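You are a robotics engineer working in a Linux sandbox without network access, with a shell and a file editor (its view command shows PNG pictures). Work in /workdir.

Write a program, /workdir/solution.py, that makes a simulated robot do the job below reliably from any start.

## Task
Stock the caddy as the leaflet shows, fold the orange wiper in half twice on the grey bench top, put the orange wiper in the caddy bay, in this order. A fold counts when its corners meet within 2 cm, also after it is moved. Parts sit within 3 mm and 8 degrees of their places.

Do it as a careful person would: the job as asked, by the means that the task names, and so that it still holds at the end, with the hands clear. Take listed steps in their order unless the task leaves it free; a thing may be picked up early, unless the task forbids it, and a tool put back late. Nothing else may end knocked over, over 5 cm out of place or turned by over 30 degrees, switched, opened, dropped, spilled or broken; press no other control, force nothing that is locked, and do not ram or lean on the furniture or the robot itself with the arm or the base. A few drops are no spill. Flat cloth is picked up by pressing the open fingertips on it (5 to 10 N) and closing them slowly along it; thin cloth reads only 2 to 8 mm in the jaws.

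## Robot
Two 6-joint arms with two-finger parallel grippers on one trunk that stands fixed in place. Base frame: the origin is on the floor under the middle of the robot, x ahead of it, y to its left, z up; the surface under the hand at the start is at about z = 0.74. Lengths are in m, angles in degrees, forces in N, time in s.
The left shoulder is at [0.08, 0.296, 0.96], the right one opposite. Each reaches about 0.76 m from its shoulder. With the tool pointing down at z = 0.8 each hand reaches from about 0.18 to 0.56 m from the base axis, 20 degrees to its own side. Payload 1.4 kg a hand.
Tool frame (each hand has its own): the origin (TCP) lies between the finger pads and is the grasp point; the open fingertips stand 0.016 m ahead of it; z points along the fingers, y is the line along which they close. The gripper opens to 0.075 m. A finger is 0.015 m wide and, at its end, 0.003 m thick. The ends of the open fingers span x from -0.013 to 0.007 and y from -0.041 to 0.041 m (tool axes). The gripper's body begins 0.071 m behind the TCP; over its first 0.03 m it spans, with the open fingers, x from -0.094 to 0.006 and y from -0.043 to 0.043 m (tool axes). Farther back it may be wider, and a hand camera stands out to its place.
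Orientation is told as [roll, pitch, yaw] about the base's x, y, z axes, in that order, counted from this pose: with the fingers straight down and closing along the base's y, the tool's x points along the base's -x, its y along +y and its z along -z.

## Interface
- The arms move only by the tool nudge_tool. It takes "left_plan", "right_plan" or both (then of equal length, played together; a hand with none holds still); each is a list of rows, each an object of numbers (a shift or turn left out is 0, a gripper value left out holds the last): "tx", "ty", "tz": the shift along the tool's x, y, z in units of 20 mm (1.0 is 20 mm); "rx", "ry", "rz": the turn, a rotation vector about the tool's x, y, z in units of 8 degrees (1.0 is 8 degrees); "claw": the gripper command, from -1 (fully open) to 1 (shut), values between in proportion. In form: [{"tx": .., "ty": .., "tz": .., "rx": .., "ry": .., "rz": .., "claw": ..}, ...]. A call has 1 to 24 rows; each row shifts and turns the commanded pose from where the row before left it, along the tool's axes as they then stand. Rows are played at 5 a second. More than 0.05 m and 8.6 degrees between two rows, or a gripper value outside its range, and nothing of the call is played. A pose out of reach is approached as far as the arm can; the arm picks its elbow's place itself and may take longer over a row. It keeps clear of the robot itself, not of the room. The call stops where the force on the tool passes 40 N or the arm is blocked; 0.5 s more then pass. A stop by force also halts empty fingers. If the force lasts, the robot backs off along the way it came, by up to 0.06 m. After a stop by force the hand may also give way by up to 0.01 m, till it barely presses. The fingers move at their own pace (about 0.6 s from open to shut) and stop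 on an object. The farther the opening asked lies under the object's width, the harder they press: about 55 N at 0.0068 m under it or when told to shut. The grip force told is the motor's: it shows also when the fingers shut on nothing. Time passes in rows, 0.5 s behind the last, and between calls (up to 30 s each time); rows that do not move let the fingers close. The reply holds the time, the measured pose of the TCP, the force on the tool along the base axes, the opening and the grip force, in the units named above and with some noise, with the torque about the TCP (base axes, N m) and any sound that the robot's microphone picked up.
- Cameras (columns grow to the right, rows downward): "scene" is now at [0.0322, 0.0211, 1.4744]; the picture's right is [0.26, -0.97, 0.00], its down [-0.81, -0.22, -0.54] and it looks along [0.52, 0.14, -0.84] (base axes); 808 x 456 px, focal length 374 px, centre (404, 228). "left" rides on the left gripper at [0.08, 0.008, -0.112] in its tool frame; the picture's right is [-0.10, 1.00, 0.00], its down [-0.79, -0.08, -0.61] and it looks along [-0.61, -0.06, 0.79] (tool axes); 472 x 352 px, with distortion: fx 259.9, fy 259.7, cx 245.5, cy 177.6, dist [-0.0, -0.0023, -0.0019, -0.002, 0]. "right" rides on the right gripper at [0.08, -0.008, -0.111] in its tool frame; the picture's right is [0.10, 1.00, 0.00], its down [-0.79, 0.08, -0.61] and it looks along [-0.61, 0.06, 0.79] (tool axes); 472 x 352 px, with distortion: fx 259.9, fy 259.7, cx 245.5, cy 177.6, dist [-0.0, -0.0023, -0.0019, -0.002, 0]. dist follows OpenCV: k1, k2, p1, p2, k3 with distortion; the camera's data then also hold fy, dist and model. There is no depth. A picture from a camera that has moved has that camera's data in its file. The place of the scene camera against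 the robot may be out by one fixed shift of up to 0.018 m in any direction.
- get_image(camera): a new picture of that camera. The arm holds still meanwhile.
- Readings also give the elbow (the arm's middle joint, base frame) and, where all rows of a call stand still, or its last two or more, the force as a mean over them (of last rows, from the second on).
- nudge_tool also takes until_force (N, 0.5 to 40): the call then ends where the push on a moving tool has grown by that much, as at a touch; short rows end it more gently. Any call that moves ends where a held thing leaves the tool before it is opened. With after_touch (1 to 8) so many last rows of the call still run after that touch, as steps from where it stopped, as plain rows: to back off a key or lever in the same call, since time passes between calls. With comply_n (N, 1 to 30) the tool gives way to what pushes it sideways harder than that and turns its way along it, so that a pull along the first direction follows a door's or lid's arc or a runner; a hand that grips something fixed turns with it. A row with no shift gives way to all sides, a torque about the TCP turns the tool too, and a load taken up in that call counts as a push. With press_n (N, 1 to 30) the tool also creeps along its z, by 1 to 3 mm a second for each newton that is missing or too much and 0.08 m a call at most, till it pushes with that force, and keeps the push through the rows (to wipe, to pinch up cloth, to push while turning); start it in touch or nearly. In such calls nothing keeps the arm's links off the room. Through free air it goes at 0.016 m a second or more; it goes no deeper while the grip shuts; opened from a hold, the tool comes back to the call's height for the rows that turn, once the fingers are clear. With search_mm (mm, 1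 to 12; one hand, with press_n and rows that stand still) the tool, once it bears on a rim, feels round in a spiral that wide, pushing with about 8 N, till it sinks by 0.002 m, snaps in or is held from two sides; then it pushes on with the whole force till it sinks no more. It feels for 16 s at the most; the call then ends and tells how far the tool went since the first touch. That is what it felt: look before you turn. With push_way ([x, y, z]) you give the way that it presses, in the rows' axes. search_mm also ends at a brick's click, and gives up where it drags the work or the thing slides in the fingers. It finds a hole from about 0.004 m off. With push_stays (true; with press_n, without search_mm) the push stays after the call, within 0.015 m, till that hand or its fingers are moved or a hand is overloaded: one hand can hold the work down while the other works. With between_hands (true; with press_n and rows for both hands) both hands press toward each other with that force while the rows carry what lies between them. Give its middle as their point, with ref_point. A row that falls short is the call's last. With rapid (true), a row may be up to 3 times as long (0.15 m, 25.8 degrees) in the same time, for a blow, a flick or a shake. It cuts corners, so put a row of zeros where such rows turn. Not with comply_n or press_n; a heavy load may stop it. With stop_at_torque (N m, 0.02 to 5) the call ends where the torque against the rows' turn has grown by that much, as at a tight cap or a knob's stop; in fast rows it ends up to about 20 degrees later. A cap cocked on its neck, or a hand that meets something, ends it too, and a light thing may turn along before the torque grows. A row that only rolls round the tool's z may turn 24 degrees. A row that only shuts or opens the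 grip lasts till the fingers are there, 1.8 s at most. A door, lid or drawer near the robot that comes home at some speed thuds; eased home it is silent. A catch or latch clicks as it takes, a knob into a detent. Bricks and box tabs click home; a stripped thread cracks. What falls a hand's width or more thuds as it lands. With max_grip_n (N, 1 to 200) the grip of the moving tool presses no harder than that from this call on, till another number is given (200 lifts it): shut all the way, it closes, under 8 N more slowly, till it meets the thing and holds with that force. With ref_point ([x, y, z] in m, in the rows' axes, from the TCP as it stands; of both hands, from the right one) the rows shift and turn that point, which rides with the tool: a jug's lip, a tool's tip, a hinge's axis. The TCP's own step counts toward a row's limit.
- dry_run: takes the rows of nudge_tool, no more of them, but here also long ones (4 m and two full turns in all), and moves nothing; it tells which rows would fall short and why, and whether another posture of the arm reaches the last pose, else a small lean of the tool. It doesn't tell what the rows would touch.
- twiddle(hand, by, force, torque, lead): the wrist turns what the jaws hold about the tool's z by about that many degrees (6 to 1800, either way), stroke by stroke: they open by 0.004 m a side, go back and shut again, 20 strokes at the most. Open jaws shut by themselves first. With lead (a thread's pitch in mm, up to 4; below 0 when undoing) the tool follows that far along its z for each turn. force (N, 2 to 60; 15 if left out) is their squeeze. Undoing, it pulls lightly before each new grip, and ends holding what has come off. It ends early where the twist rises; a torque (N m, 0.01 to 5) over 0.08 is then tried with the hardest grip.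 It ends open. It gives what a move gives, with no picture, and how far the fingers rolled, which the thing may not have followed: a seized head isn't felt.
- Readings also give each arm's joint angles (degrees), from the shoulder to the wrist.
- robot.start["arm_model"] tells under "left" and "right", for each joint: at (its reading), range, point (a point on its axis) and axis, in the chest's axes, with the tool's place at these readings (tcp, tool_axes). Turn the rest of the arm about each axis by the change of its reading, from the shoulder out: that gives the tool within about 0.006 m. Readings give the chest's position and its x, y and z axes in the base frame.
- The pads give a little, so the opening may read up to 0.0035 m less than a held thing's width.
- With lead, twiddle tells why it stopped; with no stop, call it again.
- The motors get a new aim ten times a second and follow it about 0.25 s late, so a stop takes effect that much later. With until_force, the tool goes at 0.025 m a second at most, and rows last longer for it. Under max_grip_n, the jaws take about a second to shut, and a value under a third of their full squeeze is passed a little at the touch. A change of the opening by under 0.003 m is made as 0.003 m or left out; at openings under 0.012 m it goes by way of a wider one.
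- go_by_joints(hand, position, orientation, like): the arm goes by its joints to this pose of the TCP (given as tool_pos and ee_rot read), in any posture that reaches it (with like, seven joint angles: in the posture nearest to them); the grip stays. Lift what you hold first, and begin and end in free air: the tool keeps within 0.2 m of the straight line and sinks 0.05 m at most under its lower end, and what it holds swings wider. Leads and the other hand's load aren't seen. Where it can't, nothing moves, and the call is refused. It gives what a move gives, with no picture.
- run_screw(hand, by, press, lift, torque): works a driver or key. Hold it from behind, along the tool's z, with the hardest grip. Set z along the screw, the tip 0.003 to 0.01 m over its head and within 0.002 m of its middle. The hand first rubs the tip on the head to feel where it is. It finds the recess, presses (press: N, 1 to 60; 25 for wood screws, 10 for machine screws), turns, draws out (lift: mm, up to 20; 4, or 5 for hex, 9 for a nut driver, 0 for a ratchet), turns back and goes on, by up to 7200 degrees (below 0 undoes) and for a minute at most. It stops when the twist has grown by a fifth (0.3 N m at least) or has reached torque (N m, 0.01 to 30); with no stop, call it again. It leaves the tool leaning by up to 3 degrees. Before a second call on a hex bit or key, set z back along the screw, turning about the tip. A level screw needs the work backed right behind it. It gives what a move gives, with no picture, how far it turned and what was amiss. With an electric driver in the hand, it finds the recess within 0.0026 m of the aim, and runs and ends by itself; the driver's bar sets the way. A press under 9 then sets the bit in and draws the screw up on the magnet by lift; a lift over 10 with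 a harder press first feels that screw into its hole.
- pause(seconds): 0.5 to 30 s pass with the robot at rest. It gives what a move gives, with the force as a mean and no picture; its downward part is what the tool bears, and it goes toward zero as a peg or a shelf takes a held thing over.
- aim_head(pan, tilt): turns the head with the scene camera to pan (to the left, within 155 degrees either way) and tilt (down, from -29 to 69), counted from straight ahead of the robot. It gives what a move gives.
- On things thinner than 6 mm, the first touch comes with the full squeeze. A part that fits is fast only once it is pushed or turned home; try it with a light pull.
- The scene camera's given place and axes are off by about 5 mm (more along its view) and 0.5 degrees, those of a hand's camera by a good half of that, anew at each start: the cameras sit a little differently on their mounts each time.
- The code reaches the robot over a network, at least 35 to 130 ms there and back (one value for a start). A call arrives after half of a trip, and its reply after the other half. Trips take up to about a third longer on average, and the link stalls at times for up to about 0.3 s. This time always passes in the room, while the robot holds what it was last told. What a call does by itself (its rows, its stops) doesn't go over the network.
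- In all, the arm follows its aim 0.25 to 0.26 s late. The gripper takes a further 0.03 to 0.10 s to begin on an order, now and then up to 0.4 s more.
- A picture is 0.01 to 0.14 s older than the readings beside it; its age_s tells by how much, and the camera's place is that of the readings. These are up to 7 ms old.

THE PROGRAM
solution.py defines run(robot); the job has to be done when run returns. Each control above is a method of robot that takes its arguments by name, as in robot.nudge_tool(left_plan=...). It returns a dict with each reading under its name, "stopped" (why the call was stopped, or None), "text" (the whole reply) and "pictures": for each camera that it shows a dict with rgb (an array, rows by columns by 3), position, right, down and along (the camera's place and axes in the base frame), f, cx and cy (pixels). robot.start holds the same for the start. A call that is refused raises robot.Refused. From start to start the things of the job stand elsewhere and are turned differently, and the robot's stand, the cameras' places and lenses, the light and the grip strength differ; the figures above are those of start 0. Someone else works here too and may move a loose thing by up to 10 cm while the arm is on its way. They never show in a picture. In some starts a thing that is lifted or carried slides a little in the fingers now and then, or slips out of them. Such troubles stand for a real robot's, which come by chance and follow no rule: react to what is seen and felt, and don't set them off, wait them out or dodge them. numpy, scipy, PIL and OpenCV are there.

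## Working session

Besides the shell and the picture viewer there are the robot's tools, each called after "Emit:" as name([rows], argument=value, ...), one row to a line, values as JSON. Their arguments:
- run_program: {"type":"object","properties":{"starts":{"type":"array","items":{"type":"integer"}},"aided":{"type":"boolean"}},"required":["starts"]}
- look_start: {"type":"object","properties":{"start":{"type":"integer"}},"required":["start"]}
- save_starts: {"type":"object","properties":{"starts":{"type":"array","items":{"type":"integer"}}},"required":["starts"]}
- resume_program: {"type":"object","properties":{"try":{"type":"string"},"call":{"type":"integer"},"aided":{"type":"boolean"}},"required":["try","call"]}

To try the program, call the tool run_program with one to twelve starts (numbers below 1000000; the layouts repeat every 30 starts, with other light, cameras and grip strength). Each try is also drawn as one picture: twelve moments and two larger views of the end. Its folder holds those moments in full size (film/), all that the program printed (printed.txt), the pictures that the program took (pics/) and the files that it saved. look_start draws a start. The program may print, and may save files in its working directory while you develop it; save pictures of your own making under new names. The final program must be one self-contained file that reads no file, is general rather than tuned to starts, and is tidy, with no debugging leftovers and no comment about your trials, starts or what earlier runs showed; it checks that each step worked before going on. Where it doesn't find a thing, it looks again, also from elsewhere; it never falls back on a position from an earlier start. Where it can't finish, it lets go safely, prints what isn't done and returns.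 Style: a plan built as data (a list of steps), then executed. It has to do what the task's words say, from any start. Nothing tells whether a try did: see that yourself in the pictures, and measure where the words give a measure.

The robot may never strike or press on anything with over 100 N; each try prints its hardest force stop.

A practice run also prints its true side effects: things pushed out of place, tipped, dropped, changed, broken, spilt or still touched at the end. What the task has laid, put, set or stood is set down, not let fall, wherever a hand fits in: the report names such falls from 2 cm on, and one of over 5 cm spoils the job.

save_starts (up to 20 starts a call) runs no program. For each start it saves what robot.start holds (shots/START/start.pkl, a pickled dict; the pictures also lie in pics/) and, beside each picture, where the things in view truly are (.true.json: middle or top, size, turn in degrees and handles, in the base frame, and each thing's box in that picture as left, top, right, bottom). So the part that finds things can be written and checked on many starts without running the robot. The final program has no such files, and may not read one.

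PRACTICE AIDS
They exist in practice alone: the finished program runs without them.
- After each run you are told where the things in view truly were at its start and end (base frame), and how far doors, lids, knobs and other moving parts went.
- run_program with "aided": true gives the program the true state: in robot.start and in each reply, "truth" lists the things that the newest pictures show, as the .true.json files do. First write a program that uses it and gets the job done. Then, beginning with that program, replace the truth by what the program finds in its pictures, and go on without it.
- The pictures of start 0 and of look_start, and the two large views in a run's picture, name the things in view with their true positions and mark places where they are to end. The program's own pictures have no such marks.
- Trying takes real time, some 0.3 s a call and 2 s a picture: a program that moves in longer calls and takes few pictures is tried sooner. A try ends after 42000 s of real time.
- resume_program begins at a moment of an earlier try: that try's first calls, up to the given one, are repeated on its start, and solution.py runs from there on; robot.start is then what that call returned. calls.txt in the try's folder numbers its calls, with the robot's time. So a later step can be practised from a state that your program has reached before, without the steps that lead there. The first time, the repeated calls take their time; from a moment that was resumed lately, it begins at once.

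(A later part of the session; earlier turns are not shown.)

View /workdir/view/v.png

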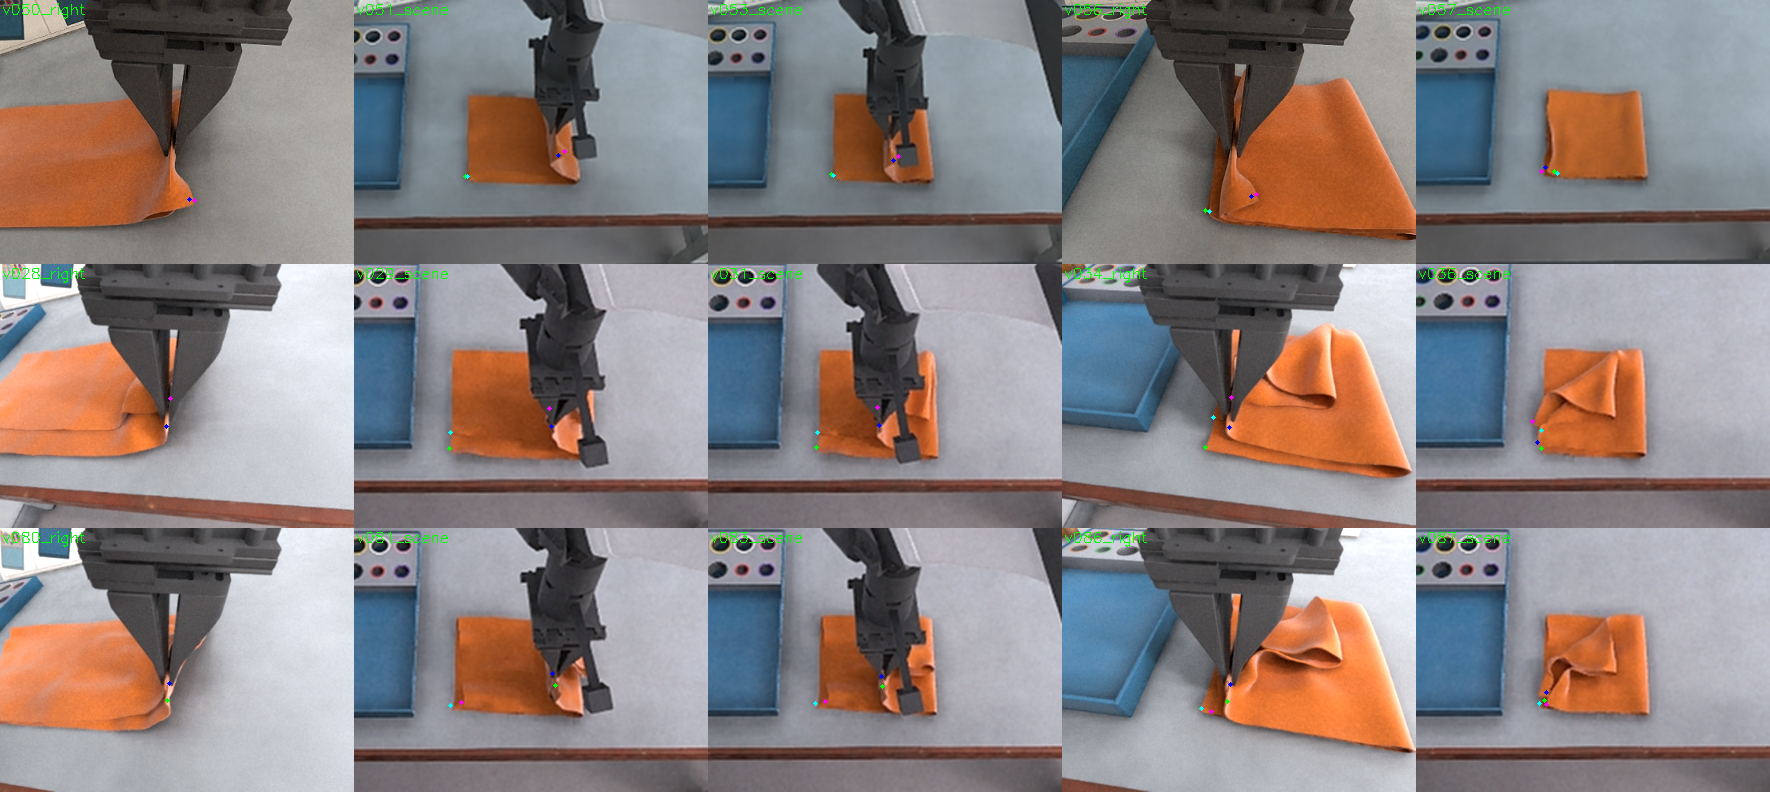

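```bash
cd /workdir/dev; cp src/66_folding.py old_66o.py; python3 - <<'E'
s=open('src/66_folding.py').read()
a=s.index('def waist_of'); s=s[:a]+'''def sight_corner(rig, hem, corner, within=0.025, depth=0.045):
    """The edge moved to where the right hand's camera shows one of its corners."""
    across, along = corner_offsets(Outline(rig.look("right"), hem.corners[corner]), hem, corner, depth, within)
    shift = (across or 0) * hem.inward + (along or 0) * SIDE[corner] * hem.along
    return replace(hem, corners={each: point + shift for each, point in hem.corners.items()})


def take_right_edge(rig, room, outline, gap, plies):
    """Gather the cloth's right edge at a gap from its near corner; tells the hand's axes and the gap as it came about."""
    edge = Hem.near(outline, -90)
    pinch = gather(edge.corners["left"] + gap * edge.along, edge.inward, edge.along, plies)
    holds = choose_holds(room, {"right": [pinch]}, rig.arms["left"].balls)
    hover_over(rig, room, holds, 0.04)
    seen = sight_corner(rig, edge, "left")
    hold = close_on(rig, {"right": holds["right"].moved(pose_of(seen.middle - edge.middle))})["right"]
    return hold.axes, (hold.pinch.at(0) - seen.corners["left"]) @ edge.along


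def rolled(axes, angle):
    """Axes of a hand that has turned about the edge that it holds, its back toward the right."""
    return Rotation.from_rotvec(angle * level(heading_of(axes[:, 1]) - 90), degrees=True).as_matrix() @ axes


def slip_off(rig):
    """Open the right hand a little and draw its fingers back, out from under the edge that they held."""
    rig.look('right'); FE('down')  #dbg
    rig.shift({"right": 0 * UP}, jaws={"right": 0.016}, rest=2)
    rig.shift({"right": -0.05 * rig.arms["right"].pose[:3, 2]}, step=0.01)


def fold_second(rig, room, outline):
    """Take the doubled cloth's right end and bring it over onto the left one."""
    goal = Hem.near(outline, 90)
    axes, gap = take_right_edge(rig, room, outline, END_GAP, 2)
    for stations, roll in FLIPPING:
        track = goal.corners["right"] - gap * goal.along + (np.array(stations) + [SHORT, 0]) @ [goal.inward, UP]
        lead_wiper(rig, room, {"right": track}, {"right": rolled(axes, -roll)}, stiffness=hinged(goal.along), step=0.02, rest=2)
        rig.look('scene'); W('flip')  #dbg
        if stations is not FLIPPING[-1][0]:
            goal = sight_corner(rig, goal, "right", 0.025, 0.03)
    rig.settle({"right": at_tip(track[-1], rig.arms["right"].pose[:3, :3])}, within=0.003, tries=1)
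    dbg('aims', goal.corners["right"], track[-1], tips(rig))  #dbg
    slip_off(rig)


def stow_wiper(rig, room, outline):
    """Hang the folded cloth from its second crease and lay it out in the bay, from left to right."""
    edge = Hem.near(outline, -90)
    axes, gap = take_right_edge(rig, room, outline, edge.length / 2 - 0.01, 4)
    place = Hem.running(at_height(carry(room.caddy, BAY_MIDDLE + [-edge.length / 2, -0.045, 0]), BAY_Z), heading_of(room.caddy[:3, 0]), edge.length)
    axes = {"right": rolled(turn_about_z(heading_of(place.along) - heading_of(edge.along))[:3, :3] @ axes, 35)}
    track = place.corners["left"] + gap * place.along + np.array(INTO_BAY) @ [place.inward, UP]
    carry_wiper(rig, room, {"right": track[0]}, axes, stiffness=hinged(place.along))
    rig.look('scene'); rig.look('right'); FE('hanging')  #dbg
    lead_wiper(rig, room, {"right": track[1:]}, axes, stiffness=hinged(place.along), step=0.02)
    slip_off(rig)
'''
a,b=s.index('INTO_BAY ='),s.index('@dataclass')
s=s[:a]+'''INTO_BAY = [(0.1, 0.17), (0.1, 0.125), (0.085, 0.098), (0.06, 0.074), (0.03, 0.045), (0, 0.02)]
FLIPPING = [([(0.225, 0.045), (0.195, 0.078), (0.15, 0.098), (0.1, 0.09)], 15), ([(0.055, 0.06)], 30), ([(0.025, 0.04), (0.008, 0.026), (0, 0.014)], 45)]
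END_GAP, SHORT = 0.045, 0.03


'''+s[b:]
s=s.replace('HALF_DRAWING = [(0.09, 0.15), (0.085, 0.105), (0.065, 0.085), (0.04, 0.062), (0.02, 0.04), (0.006, 0.022), (0, 0.008)]\n','')
s=s.replace('''    start = np.array([np.clip(room.caddy[0, 3] - 0.11, 0.28, 0.325), working_corner(room)[1] - 0.02, WIPER_Z])
    place = Hem.running(start, 3, WIPER_SIDE, mirrored=True)''','''    place = Hem.running(working_corner(room) + [0.15, -0.015, 0], -90, WIPER_SIDE, mirrored=True)''').replace('crease beside the caddy."""','corners toward the robot."""')
s=s.replace('waist_of(outline).length < 1.5 * HALF_SIDE','Hem.near(outline).length > 1.5 * HALF_SIDE')
s=s.replace('''    return bool(outline.misfit(HALF_SIDE, HALF_SIDE) < 0.035 and hem_holds(room, Hem.near(outline), partial(edge_gathers, plies=4)))''','''    return outline.misfit(HALF_SIDE, HALF_SIDE) < 0.03''')
s=s.replace('TRAILING = [(0.185, 0.16), (0.17, 0.128), (0.135, 0.11), (0.1, 0.088), (0.065, 0.062), (0.03, 0.035), (0, 0.012)]','TRAILING = [(0.215, 0.165), (0.19, 0.128), (0.15, 0.112), (0.11, 0.095), (0.07, 0.068), (0.03, 0.035), (0, 0.012)]')
open('src/66_folding.py','w').write(s)
E
sed -i 's/global KEEP/global END_GAP/; s/room.trailed,KEEP=ARGS/room.trailed,END_GAP=ARGS/' c50t.py; ./B.sh c50t.py '1,3,0,0.045' 22; sed -i "s/Rect(.325,.617,w\[1\]-.146,w\[1\])/Rect(w[0],w[0]+.146,w[1]-.307,w[1]-.015)/; s/^lib.sight_edge=.*/lib.sight_edge=lambda rig,hem:hem; lib.sight_corner=lambda rig,hem,*a:hem/" q21.py; python3 q21.py '[(.398,.055)]' 4 f2stow | cut -d'|' -f2;  python3 q21.py '[(.348,.055),(.498,.055),(.448,.205),(.498,.155)]' 0 f1f2stow | cut -c1-200
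```

```text
== 0.398 0.055 [ 0.275 -0.085  0.742]
chosen 0.0 [(0, 0, array([ 0.32 , -0.378]))]
tip[ 0.29 -0.33  1.14] hd-0 tilt55>-0 sp0.150 cl0.182 gap0.394
tip[ 0.3  -0.35  1.05] hd-1 tilt37>3 sp0.172 cl0.148 gap0.405
tip[ 0.31 -0.36  0.96] hd-1 tilt19>10 sp0.183 cl0.104 gap0.440
tip[ 0.32 -0.38  0.87] hd-0 tilt5>86 sp0.168 cl0.080 gap0.496
tip[ 0.32 -0.38  0.76] hd-0 tilt5>86 sp0.204 cl0.058 gap0.526
tip[ 0.32 -0.38  0.74] hd-0 tilt5>86 sp0.207 cl0.051 gap0.534
tip[ 0.32 -0.36  0.74] hd-0 tilt14>89 sp0.203 cl0.046 gap0.540
tip[ 0.32 -0.36  0.75] hd-0 tilt14>89 sp0.201 cl0.056 gap0.536
tip[ 0.32 -0.35  0.8 ] hd-0 tilt4>86 sp0.204 cl0.058 gap0.499
tip[ 0.32 -0.3   0.83] hd0 tilt6>-87 sp0.197 cl0.063 gap0.467
tip[ 0.32 -0.23  0.83] hd0 tilt15>-89 sp0.174 cl0.062 gap0.434
tip[ 0.32 -0.17  0.79] hd0 tilt32>-89 sp0.121 cl0.058 gap0.343
tip[ 0.32 -0.13  0.76] hd0 tilt45>-90 sp0.062 cl0.022 gap0.301
tip[ 0.32 -0.11  0.78] hd0 tilt45>-90 sp0.049 cl0.038 gap0.276
tip[ 0.32 -0.09  0.82] hd0 tilt38>-89 sp0.050 cl0.056 gap0.248
tip[ 0.32 -0.13  0.92] hd2 tilt30>-71 sp0.097 cl0.079 gap0.272
tip[ 0.3  -0.21  1.  ] hd6 tilt37>-39 sp0.149 cl0.119 gap0.351
tip[ 0.29 -0.29  1.09] hd4 tilt47>-10 sp0.164 cl0.168 gap0.453
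tip[ 0.29 -0.33  1.14] hd0 tilt55>0 sp0.150 cl0.182 gap0.394
rows 72 worst spare,clear,gap [0.0353 0.0224 0.2482]
chosen 0.0 [(0, 0, array([ 0.338, -0.223]))]
tip[ 0.29 -0.33  1.14] hd0 tilt55>0 sp0.150 cl0.182 gap0.394
tip[ 0.31 -0.29  1.05] hd-1 tilt37>5 sp0.174 cl0.148 gap0.431
tip[ 0.32 -0.26  0.96] hd-1 tilt20>19 sp0.185 cl0.107 gap0.448
tip[ 0.34 -0.22  0.87] hd0 tilt10>88 sp0.165 cl0.094 gap0.461
tip[ 0.34 -0.22  0.77] hd0 tilt10>88 sp0.200 cl0.071 gap0.470
tip[ 0.34 -0.22  0.75] hd0 tilt10>88 sp0.203 cl0.051 gap0.473
tip[ 0.34 -0.2   0.75] hd0 tilt31>89 sp0.208 cl0.038 gap0.496
tip[ 0.34 -0.2   0.76] hd0 tilt31>89 sp0.207 cl0.048 gap0.493
tip[ 0.34 -0.2   0.86] hd0 tilt31>89 sp0.183 cl0.080 gap0.474
tip[ 0.34 -0.14  0.92] hd0 tilt32>90 sp0.159 cl0.108 gap0.454
tip[ 0.34 -0.04  0.92] hd0 tilt33>90 sp0.144 cl0.107 gap0.388
tip[0.34 0.06 0.92] hd0 tilt35>90 sp0.108 cl0.106 gap0.303
tip[0.34 0.11 0.89] hd0 tilt36>90 sp0.095 cl0.089 gap0.275
tip[0.34 0.08 0.83] hd0 tilt35>90 sp0.126 cl0.061 gap0.313
tip[0.34 0.04 0.79] hd0 tilt35>90 sp0.157 cl0.030 gap0.363
tip[0.34 0.01 0.78] hd0 tilt35>90 sp0.175 cl0.026 gap0.395
tip[ 0.34 -0.02  0.81] hd0 tilt35>90 sp0.180 cl0.040 gap0.405
tip[ 0.33 -0.07  0.92] hd-2 tilt31>72 sp0.184 cl0.080 gap0.403
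tip[ 0.31 -0.17  1.  ] hd-5 tilt34>33 sp0.190 cl0.118 gap0.444
tip[ 0.3  -0.28  1.09] hd-3 tilt47>8 sp0.165 cl0.167 gap0.434
tip[ 0.29 -0.33  1.14] hd0 tilt55>0 sp0.150 cl0.182 gap0.394
rows 80 worst spare,clear,gap [0.0842 0.0239 0.2607]
== 0.348 0.055 [ 0.275 -0.085  0.742]
chosen 2.8172217848296635 [(-90, 20), (-90, 0)]
f1 72 tip[ 0.44 -0.11  0.76] hd-90 tilt21>-89 sp0.004 cl0.021|tip[ 0.44 -0.37  0.76] hd-90 tilt0>-18 sp0.131 cl0.064 gap0.102
74 tip[ 0.45 -0.11  0.76] hd-90 tilt21>-89 sp0.002 cl0.020|tip[ 0.45 -0.37  0.76] hd-90 tilt0>-18 sp0.129 cl0.064 gap0.102
76 tip[ 0.45 -0.11  0.76] hd-90 tilt21>-89 sp0.002 cl0.023|tip[ 0.45 -0.37  0.76] hd-90 tilt0>-18 sp0.129 cl0.067 gap0.102
78 tip[ 0.44 -0.11  0.8 ] hd-90 tilt21>-89 sp0.000 cl0.062|tip[ 0.45 -0.37  0.8 ] hd-90 tilt0>-18 sp0.121 cl0.109 gap0.105
rows 100 worst spare,clear,gap [0.     0.0176 0.0937]
chosen 0.0 [(0, 0, array([ 0.32 , -0.378]))]
f2 rows 71 worst spare,clear,gap [0.0787 0.0179 0.2831]
chosen 0.0 [(0, 0, array([ 0.338, -0.223]))]
stow rows 80 worst spare,clear,gap [0.1188 0.0239 0.2516]
== 0.498 0.055 [ 0.323 -0.085  0.742]
chosen 3.5140219983891923 [(-90, 30), (-90, 0)]
f1 70 tip[ 0.49 -0.11  0.76] hd-90 tilt31>-89 sp0.002 cl0.052|tip[ 0.49 -0.37  0.76] hd-90 tilt0>-16 sp0.090 cl0.065 gap0.120
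72 tip[ 0.49 -0.11  0.76] hd-90 tilt31>-89 sp0.000 cl0.051|tip[ 0.49 -0.37  0.76] hd-90 tilt0>-16 sp0.086 cl0.065 gap0.121
74 tip[ 0.49 -0.11  0.76] hd-90 tilt31>-89 sp0.000 cl0.049|tip[ 0.49 -0.37  0.76] hd-90 tilt0>-16 sp0.083 cl0.065 gap0.123
76 tip[ 0.49 -0.11  0.76] hd-90 tilt31>-89 sp-0.000 cl0.050|tip[ 0.49 -0.37  0.76] hd-90 tilt0>-16 sp0.083 cl0.068 gap0.123
78 tip[ 0.49 -0.1   0.8 ] hd-90 tilt31>-89 sp0.000 cl0.070|tip[ 0.49 -0.37  0.8 ] hd-90 tilt0>-16 sp0.076 cl0.110 gap0.127
rows 100 worst spare,clear,gap [-0.      0.0366  0.1124]
chosen 0.0 [(0, 0, array([ 0.368, -0.378]))]
f2 rows 72 worst spare,clear,gap [0.0327 0.0376 0.2823]
chosen 0.0 [(0, 0, array([ 0.386, -0.223]))]
stow rows 80 worst spare,clear,gap [0.0349 0.0239 0.3127]
== 0.448 0.205 [0.275 0.    0.742]
chosen 3.524492313993373 [(-90, 0), (-90, 0)]
f1 rows 100 worst spare,clear,gap [0.0154 0.0218 0.0427]
chosen 0.0 [(0, 0, array([ 0.32 , -0.293]))]
f2 rows 71 worst spare,clear,gap [0.0349 0.0463 0.2158]
chosen 0.0 [(0, 0, array([ 0.338, -0.138]))]
stow rows 87 worst spare,clear,gap [0.0156 0.0244 0.1978]
== 0.498 0.155 [0.323 0.    0.742]
chosen 3.901163140398984 [(-90, 15), (-90, 0)]
f1 74 tip[ 0.49 -0.02  0.76] hd-90 tilt15>-88 sp0.004 cl0.054|tip[ 0.49 -0.29  0.76] hd-90 tilt0>-5 sp0.099 cl0.065 gap0.093
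76 tip[ 0.49 -0.02  0.76] hd-90 tilt15>-88 sp0.004 cl0.055|tip[ 0.49 -0.29  0.76] hd-90 tilt0>-5 sp0.098 cl0.068 gap0.093
78 tip[ 0.49 -0.02  0.8 ] hd-90 tilt15>-89 sp0.000 cl0.087|tip[ 0.49 -0.29  0.8 ] hd-90 tilt0>-5 sp0.091 cl0.110 gap0.095
rows 100 worst spare,clear,gap [0.     0.0524 0.0846]
chosen 0.0 [(0, 0, array([ 0.368, -0.293]))]
f2 rows 72 worst spare,clear,gap [0.0037 0.0468 0.2344]
chosen 0.0 [(0, 0, array([ 0.386, -0.138]))]
stow rows 86 worst spare,clear,gap [0.013  0.0209 0.2558]
```

```bash
cd /workdir/dev; python3 - <<'E'
s=open('src/40_room.py').read()
s=s.replace('''    if (all(arm.reaches(wish[:3, 3], wish[:3, :3]) for wish in wishes[1:])''','''    if (all(arm.reaches(wish[:3, 3], wish[:3, :3], 0.012 + 0.016 * free_end) for wish in wishes[1:])''')
s=s.replace('''        fits = arm.reaches(points, axes)
        costs = sizes + 2000 + 5000 * np.maximum(0.012 - arm.leeway(points, axes)[0], 0)
''','''        fits, spare = arm.reaches(points, axes), arm.leeway(points, axes)[0]
        costs = sizes + 2000 + 5000 * np.maximum(0.012 - spare, 0)
''')
s=s.replace('''    choice, track = total.argmin() if free_end''','''    choice, track = (total + 300 * np.maximum(0.028 - spare, 0)).argmin() if free_end''')
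open('src/40_room.py','w').write(s)
E
./B.sh c50t.py '1,3,0,0.045' 22; python3 q21.py '[(.348,.055),(.498,.055),(.498,.155)]' 0 f1f2stow | grep worst
```

```text
f1 rows 100 worst spare,clear,gap [0.0136 0.0151 0.0937]
f2 rows 71 worst spare,clear,gap [0.0787 0.0179 0.2831]
stow rows 80 worst spare,clear,gap [0.1188 0.0239 0.2516]
f1 rows 100 worst spare,clear,gap [0.0153 0.0366 0.1124]
f2 rows 72 worst spare,clear,gap [0.0327 0.0376 0.2823]
stow rows 80 worst spare,clear,gap [0.0349 0.0239 0.3127]
f1 rows 100 worst spare,clear,gap [0.0144 0.0524 0.0846]
f2 rows 71 worst spare,clear,gap [0.0364 0.0468 0.2472]
stow rows 86 worst spare,clear,gap [0.0282 0.0242 0.2699]
```

Emit:
resume_program(try="137_start22", call=138, aided=true)

```text
start 22: the program ran to its end; ended at 374 s after 60 calls; force stops 0; side effects: none; picture: runs/140_start22/film.png
truly, at the start (base frame, m): oil bottle middle [0.51, 0.236, 0.784], turned -8.0 degrees; spirit bottle middle [0.483, 0.383, 0.778], turned -88.0 degrees; grease pot middle [0.6, 0.145, 0.764], turned -93.0 degrees; polish bottle middle [0.619, 0.246, 0.774], turned 14.0 degrees; swab tube middle [0.284, 0.372, 0.78], turned 147.0 degrees; brass brush middle [0.437, 0.232, 0.781], turned -111.0 degrees; go gauge middle [0.317, 0.189, 0.773], turned -103.0 degrees; loupe middle [0.303, 0.226, 0.761], turned 92.0 degrees; no-go gauge middle [0.312, 0.273, 0.773], turned -71.0 degrees; bristle brush middle [0.441, 0.19, 0.781], turned -72.0 degrees; orange wiper middle [0.458, -0.279, 0.765], its own corners [[0.468, -0.284, 0.741], [0.403, -0.355, 0.741], [0.501, -0.26, 0.76], [0.473, -0.17, 0.741]], 19% lying open; grey bench top top [0.548, -0.16, 0.74], turned -90.0 degrees; caddy bay top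 [0.348, 0.055, 0.744], turned -90.0 degrees; care caddy middle [0.398, 0.055, 0.752], turned -90.0 degrees
truly, at the end (base frame, m): oil bottle middle [0.51, 0.236, 0.784], turned -8.0 degrees; spirit bottle middle [0.483, 0.383, 0.778], turned -88.0 degrees; grease pot middle [0.6, 0.145, 0.764], turned -93.0 degrees; polish bottle middle [0.619, 0.246, 0.774], turned 14.0 degrees; swab tube middle [0.284, 0.372, 0.78], turned 147.0 degrees; brass brush middle [0.437, 0.232, 0.781], turned -111.0 degrees; go gauge middle [0.317, 0.189, 0.773], turned -103.0 degrees; loupe middle [0.303, 0.226, 0.761], turned 92.0 degrees; no-go gauge middle [0.312, 0.273, 0.773], turned -71.0 degrees; bristle brush middle [0.441, 0.19, 0.781], turned -72.0 degrees; orange wiper middle [0.345, 0.058, 0.761], its own corners [[0.299, 0.123, 0.745], [0.295, 0.1, 0.763], [0.279, 0.137, 0.76], [0.292, 0.124, 0.745]], 23% lying open; grey bench top top [0.548, -0.16, 0.74], turned -90.0 degrees; caddy bay top [0.348, 0.055, 0.744], turned -90.0 degrees
```

```bash
cd /workdir/dev; ./L.sh 1 'fold1 err|closed \[0|chosen|misfit|touch|wiper (down|#)|edge off|aims'; ls ../runs/140*/v*.pkl | wc -l; python3 full.py 4 0.9 140:7,8,9,10,11,12,13,14,15,16,17,18,19,20,21,22
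```

```text
== 140_start22
c2 wiper # start [[0.575, -0.087, 0.741], [0.561, -0.368, 0.744], [0.292, -0.366, 0.75], [0.312, -0.074, 0.741]] 0.92 0.757 
c2 # start fold1 err [0.2633 0.2691] all 0.3975
c2 chosen 3.1359920332944204 [(-94, 20), (-94, 0)]
c7 touch {'left': (([-0.9, 2. , -1.6]), ([-2.6, 1.4, 7. ])), 'right': (([-0.3, -1. , -1.1]), ([-0.2, -1.6, 7.8]))}
c12 closed [0.0019, 0.0023]
c14 hanging fold1 err [0.0122 0.0198] all 0.3058
c17 wiper down [[0.326, -0.089, 0.741], [0.308, -0.384, 0.741], [0.303, -0.4, 0.744], [0.299, -0.103, 0.741]] 0.49 0.774 
c17 down fold1 err [0.0304 0.017 ] all 0.3119
c21 wiper # fold1 [[0.326, -0.089, 0.741], [0.308, -0.384, 0.741], [0.303, -0.4, 0.744], [0.299, -0.103, 0.741]] 0.53 0.757 
c21 # fold1 fold1 err [0.0304 0.017 ] all 0.3119
c21 misfit [0.1507 0.3029 0.1558 0.306 ] 0.006 -0.0118 0.0017
c21 RESULT fold1 True
c21 chosen 0.0 [(0, 0, ([ 0.3357, -0.3837]))]
c23 edge off left [(0.002683301134170371), (0.010243959456861157)]
c25 touch {'right': (([-1.3, 1. , -0.1]), ([0. , 0.5, 8.4]))}
c29 closed [0.0023]
c32 edge off right [(0.0009884117480364997), (0.006747987814423527)]
c35 edge off right [(-3.092387972701638e-05), (0.005021485166180563)]
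c38 aims [ 0.3034 -0.0931 0.742 ] [ 0.3466 -0.1238 0.756 ] {'left': ([0.2862, 0.329 , 1.1426]), 'right': ([ 0.3478, -0.1215, 0.7574])}
c39 wiper down [[0.326, -0.089, 0.741], [0.327, -0.121, 0.76], [0.312, -0.128, 0.778], [0.299, -0.103, 0.741]] 0.26 0.784 
c39 down fold1 err [0.0304 0.0245] all 0.0556
c43 wiper # fold2 [[0.326, -0.089, 0.741], [0.323, -0.109, 0.751], [0.314, -0.081, 0.761], [0.299, -0.102, 0.741]] 0.27 0.777 
c43 # fold2 fold1 err [0.03 0.0311] all 0.0326
c43 misfit [0.1593 0.1476 0.1595 0.155 ] 0.0042 -0.0128 0.0016
c43 RESULT fold2 True
c43 chosen 0.0 [(-2, 0, ([ 0.3581, -0.2245]))]
c45 edge off left [(0.003606925675126587), None]
c47 touch {'right': (([-0.5, 1. , 0.4]), ([ 0. , -0.2, 7.9]))}
c51 closed [0.0034]
c54 hanging fold1 err [0.0131 0.0444] all 0.0566
c56 wiper down [[0.3, 0.123, 0.745], [0.294, 0.099, 0.765], [0.279, 0.137, 0.759], [0.292, 0.124, 0.745]] 0.23 0.789 
c56 down fold1 err [0.0318 0.0231] all 0.0413
c60 wiper # stow [[0.299, 0.123, 0.745], [0.295, 0.1, 0.763], [0.279, 0.137, 0.76], [0.292, 0.124, 0.745]] 0.23 0.784 
c60 # stow fold1 err [0.0295 0.0237] all 0.0404
c60 misfit [0.1306 0.1319 0.1523 0.158 ] 0.0041 -0.0063 0.0043
c60 RESULT stow True
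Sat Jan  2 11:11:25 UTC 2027
23
```

View /workdir/view/v.png

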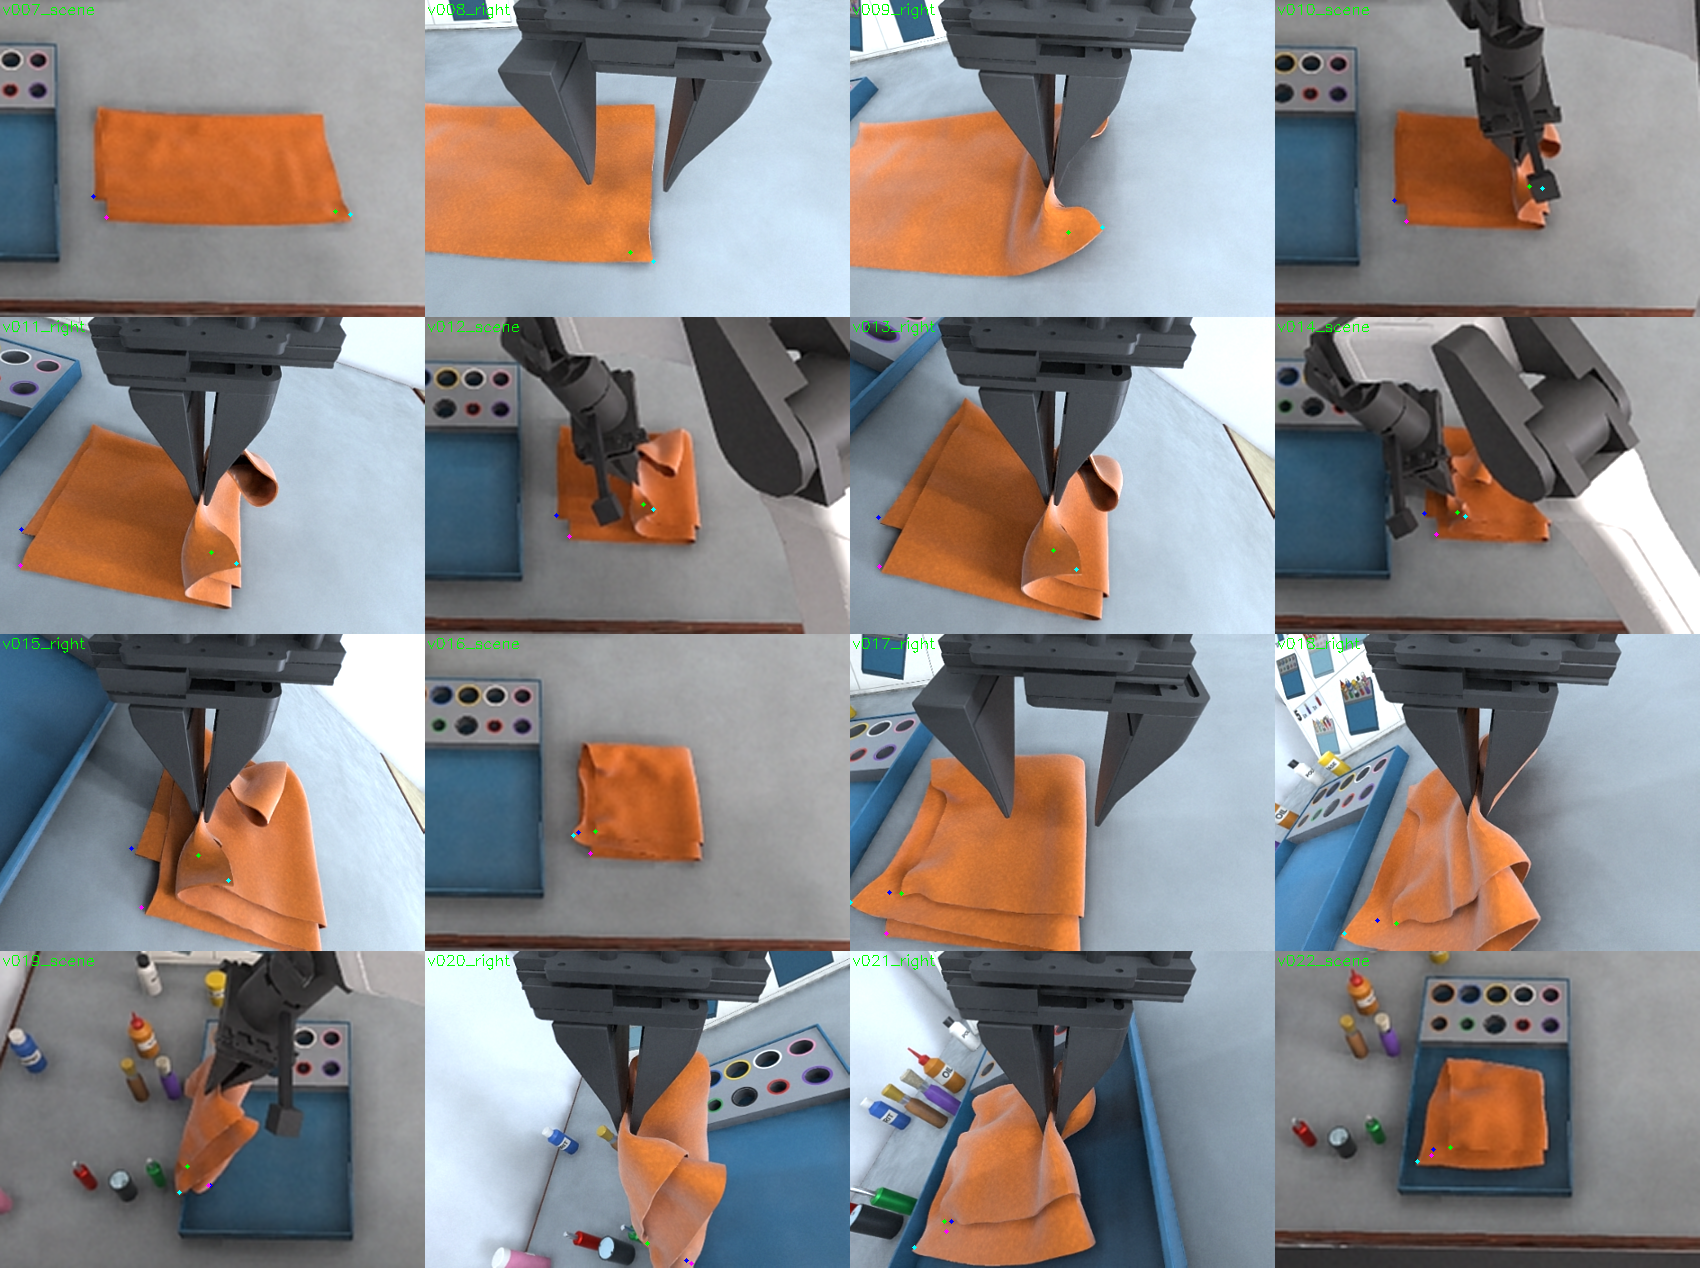

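```bash
cd /workdir/dev; wc -l src/*.py; cat mix.py loop.py; cat build.py; cat B.sh RR.sh L.sh
```

```text
   107 src/00_head.py
   307 src/10_arm.py
   105 src/20_view.py
   148 src/25_things.py
   286 src/30_deck.py
   167 src/35_parts.py
   196 src/40_room.py
   212 src/45_survey.py
   309 src/50_stocking.py
   123 src/60_wiper.py
   202 src/62_handling.py
   203 src/64_spreading.py
   265 src/66_folding.py
  2630 total
def parts_loop(rig,room,until,kinds=KINDS,fresh=True):
    if fresh: survey_room(rig,room)
    dbg('SURVEY',[k.name for k in KINDS if k not in room.parts or not room.parts[k].sure])
    for k in kinds:
        for attempt in range(4):
            if is_seated(k,room) or _D.time>until: break
            try:
                stock(k,rig,room); dbg('STOCKED',k.name,is_seated(k,room))
            except Trouble as e:
                dbg('TROUBLE',k.name,e)
                try: regain_parts(rig,room)
                except Trouble as e: dbg('TROUBLE again',e)
        if room.held: break
    dbg('PARTS',sum(is_seated(k,room) for k in KINDS))
def layout_of(robot):
    return _CAL.get(start_sig(robot),{}).get('start')
def run(robot):
    global END_GAP
    n=layout_of(robot); rig,caddy=dev_setup(robot); parts,until=ARGS
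    if n in parts or n is None:
        room=find_room(rig.look('scene'),rig.arms); room.caddy=caddy; parts_loop(rig,room,until)
    else:
        END_GAP=0.02 if n in (25,22,0,1) else 0.04
        cloth_loop(rig,dev_room(caddy,rig.arms),0,until)
STEPS=[('spread',spread_wiper,lies_flat),('fold1',fold_first,lies_halved),('fold2',fold_second,lies_quartered),('stow',stow_wiper,lies_in_bay)]
def cloth_loop(rig,room,index,until,steps=99,strict=False):
    o=survey(rig,'start')
    while _D.time<until and steps:
        name,do,check=STEPS[index]; steps-=1
        top=index
        try:
            do(rig,room,o); park(rig,room)
        except Trouble as e:
            dbg('TROUBLE',name,e); let_go(rig,room); top=max(index-1,0)
        o=survey(rig,name)
        if name in('fold1','turn'): SE('')
        holding=next((k for k in range(top,-1,-1) if STEPS[k][2](room,o)),-1)
        dbg('RESULT',room.goes[-1].replace(' ','') if name=='spread' else name,holding==index)
        if strict and holding<index and name!='spread': return
        index=holding+1
        if index==len(STEPS): dbg('DONE'); return
#!/usr/bin/env python3
"""build.py [exp.py|dev|final] [start to use when resuming] : solution.py from src/ (+ dbg + experiment); also lib.py for offline use"""
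import sys,glob,os,re,pickle
import numpy as np
os.chdir(os.path.dirname(os.path.abspath(__file__)))
src=''.join(open(f).read() for f in sorted(glob.glob('src/*.py')))
cal=pickle.load(open('calcache.pkl','rb')) if os.path.exists('calcache.pkl') else {}
L=lambda a:np.round(a,6).tolist()
for f in sorted(glob.glob('../runs/*/s*_cal.pkl')):
    c=pickle.load(open(f,'rb'))
    if int(f.split('/')[2].split('_')[0])<=136:
        for a,b in c['arms'].values():
            if len(a)==12: a[8]-=0.001
    if c.get('sig') and len(c['arms']['left'][0])==12: cal[c['sig']]=dict(start=int(f.split('/')[2].split('start')[1]),caddy=L(c['caddy']),scene=L(c['scene']),arms={h:(L(a),L(b)) for h,(a,b) in c['arms'].items()})
pickle.dump(cal,open('calcache.pkl','wb'))
use=[s for s,c in cal.items() if len(sys.argv)>2 and c['start']==int(sys.argv[2])]
d=open('dbg.py').read()+f'\n_CAL={cal!r}\n_USE={use[0] if use else None}\n'
open('lib.py','w').write(src+'\n'+d+'\n_D.on=False\n')
if len(sys.argv)>1:
    if sys.argv[1]=='final':
        out=''.join(l for l in src.splitlines(True) if not l.rstrip().endswith('#dbg')).rstrip()+'\n'
    else:
        out=src+'\n'+d+'\n'+(open(sys.argv[1]).read() if sys.argv[1]!='dev' else '')+'\n_run=run\ndef run(robot):\n    try: _run(Rec(robot))\n    except Exception:\n        import traceback; dbg(traceback.format_exc()[-900:])\n'
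    compile(out,'solution.py','exec'); open('../solution.py','w').write(out)
#!/bin/bash
# B.sh template 'args' [start] [lib]
cd /workdir/dev; (cat ${4:-loop.py}; sed "s/ARGS/$2/" $1) > cur.py; python3 build.py cur.py ${3:-25}
#!/bin/bash
# RR.sh N : outcome digest of the last N runs
cd /workdir/runs; for R in $(ls | tail -$1 | head -${2:-99}); do echo -n "$R: "; python3 - $R <<'PY'
import re,sys
out=[];err=''
for l in open(sys.argv[1]+'/log.txt'):
    m=re.match(r'\[\d+s c(\d+) t([\d.]+)\] (.*)',l)
    if not m: continue
    c,t,x=m.groups()
    e=re.match(r'# (\w+) fold1 err \[([\d. e-]+)\] all ([\d.]+)',x)
    if e: err={'fold1':'/'.join(str(round(1e3*float(v))) for v in e[2].split()),'fold2':str(round(1e3*float(e[3]))),'turn':'/'.join(str(round(1e3*float(v))) for v in e[2].split()),'stow':str(round(1e3*float(e[3])))}.get(e[1],'')
    if x.startswith('TROUBLE'): out.append('!'+' '.join(x.split()[2:])[-22:].replace(' ','_'))
    if x.startswith('RESULT'):
        _,n,ok=x.split(); out.append(n+(f'({err})' if err else '')+('+' if ok=='True' else '-')+(f'c{c}' if ok=='True' else ''))
print(' '.join(out),'t',t)
PY
done
#!/bin/bash
# L.sh N regex : log lines of the last N runs
cd /workdir/runs; for R in $(ls | tail -$(( $1 > 12 ? 1 : $1 ))); do echo == $R; grep -E "TROUB|Error|RESULT|$2" $R/log.txt | sed -E 's/np.float64//g; s/array//g; s/^\[[0-9]*s (c[0-9]*) t[0-9.]*\]/\1/; s/sides.*//; s/ +/ /g' | uniq | cut -c1-${C:-190} | head -${H:-60}; tail -3 $R/printed.txt 2>/dev/null | grep -E "Error|line"; done; date
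```

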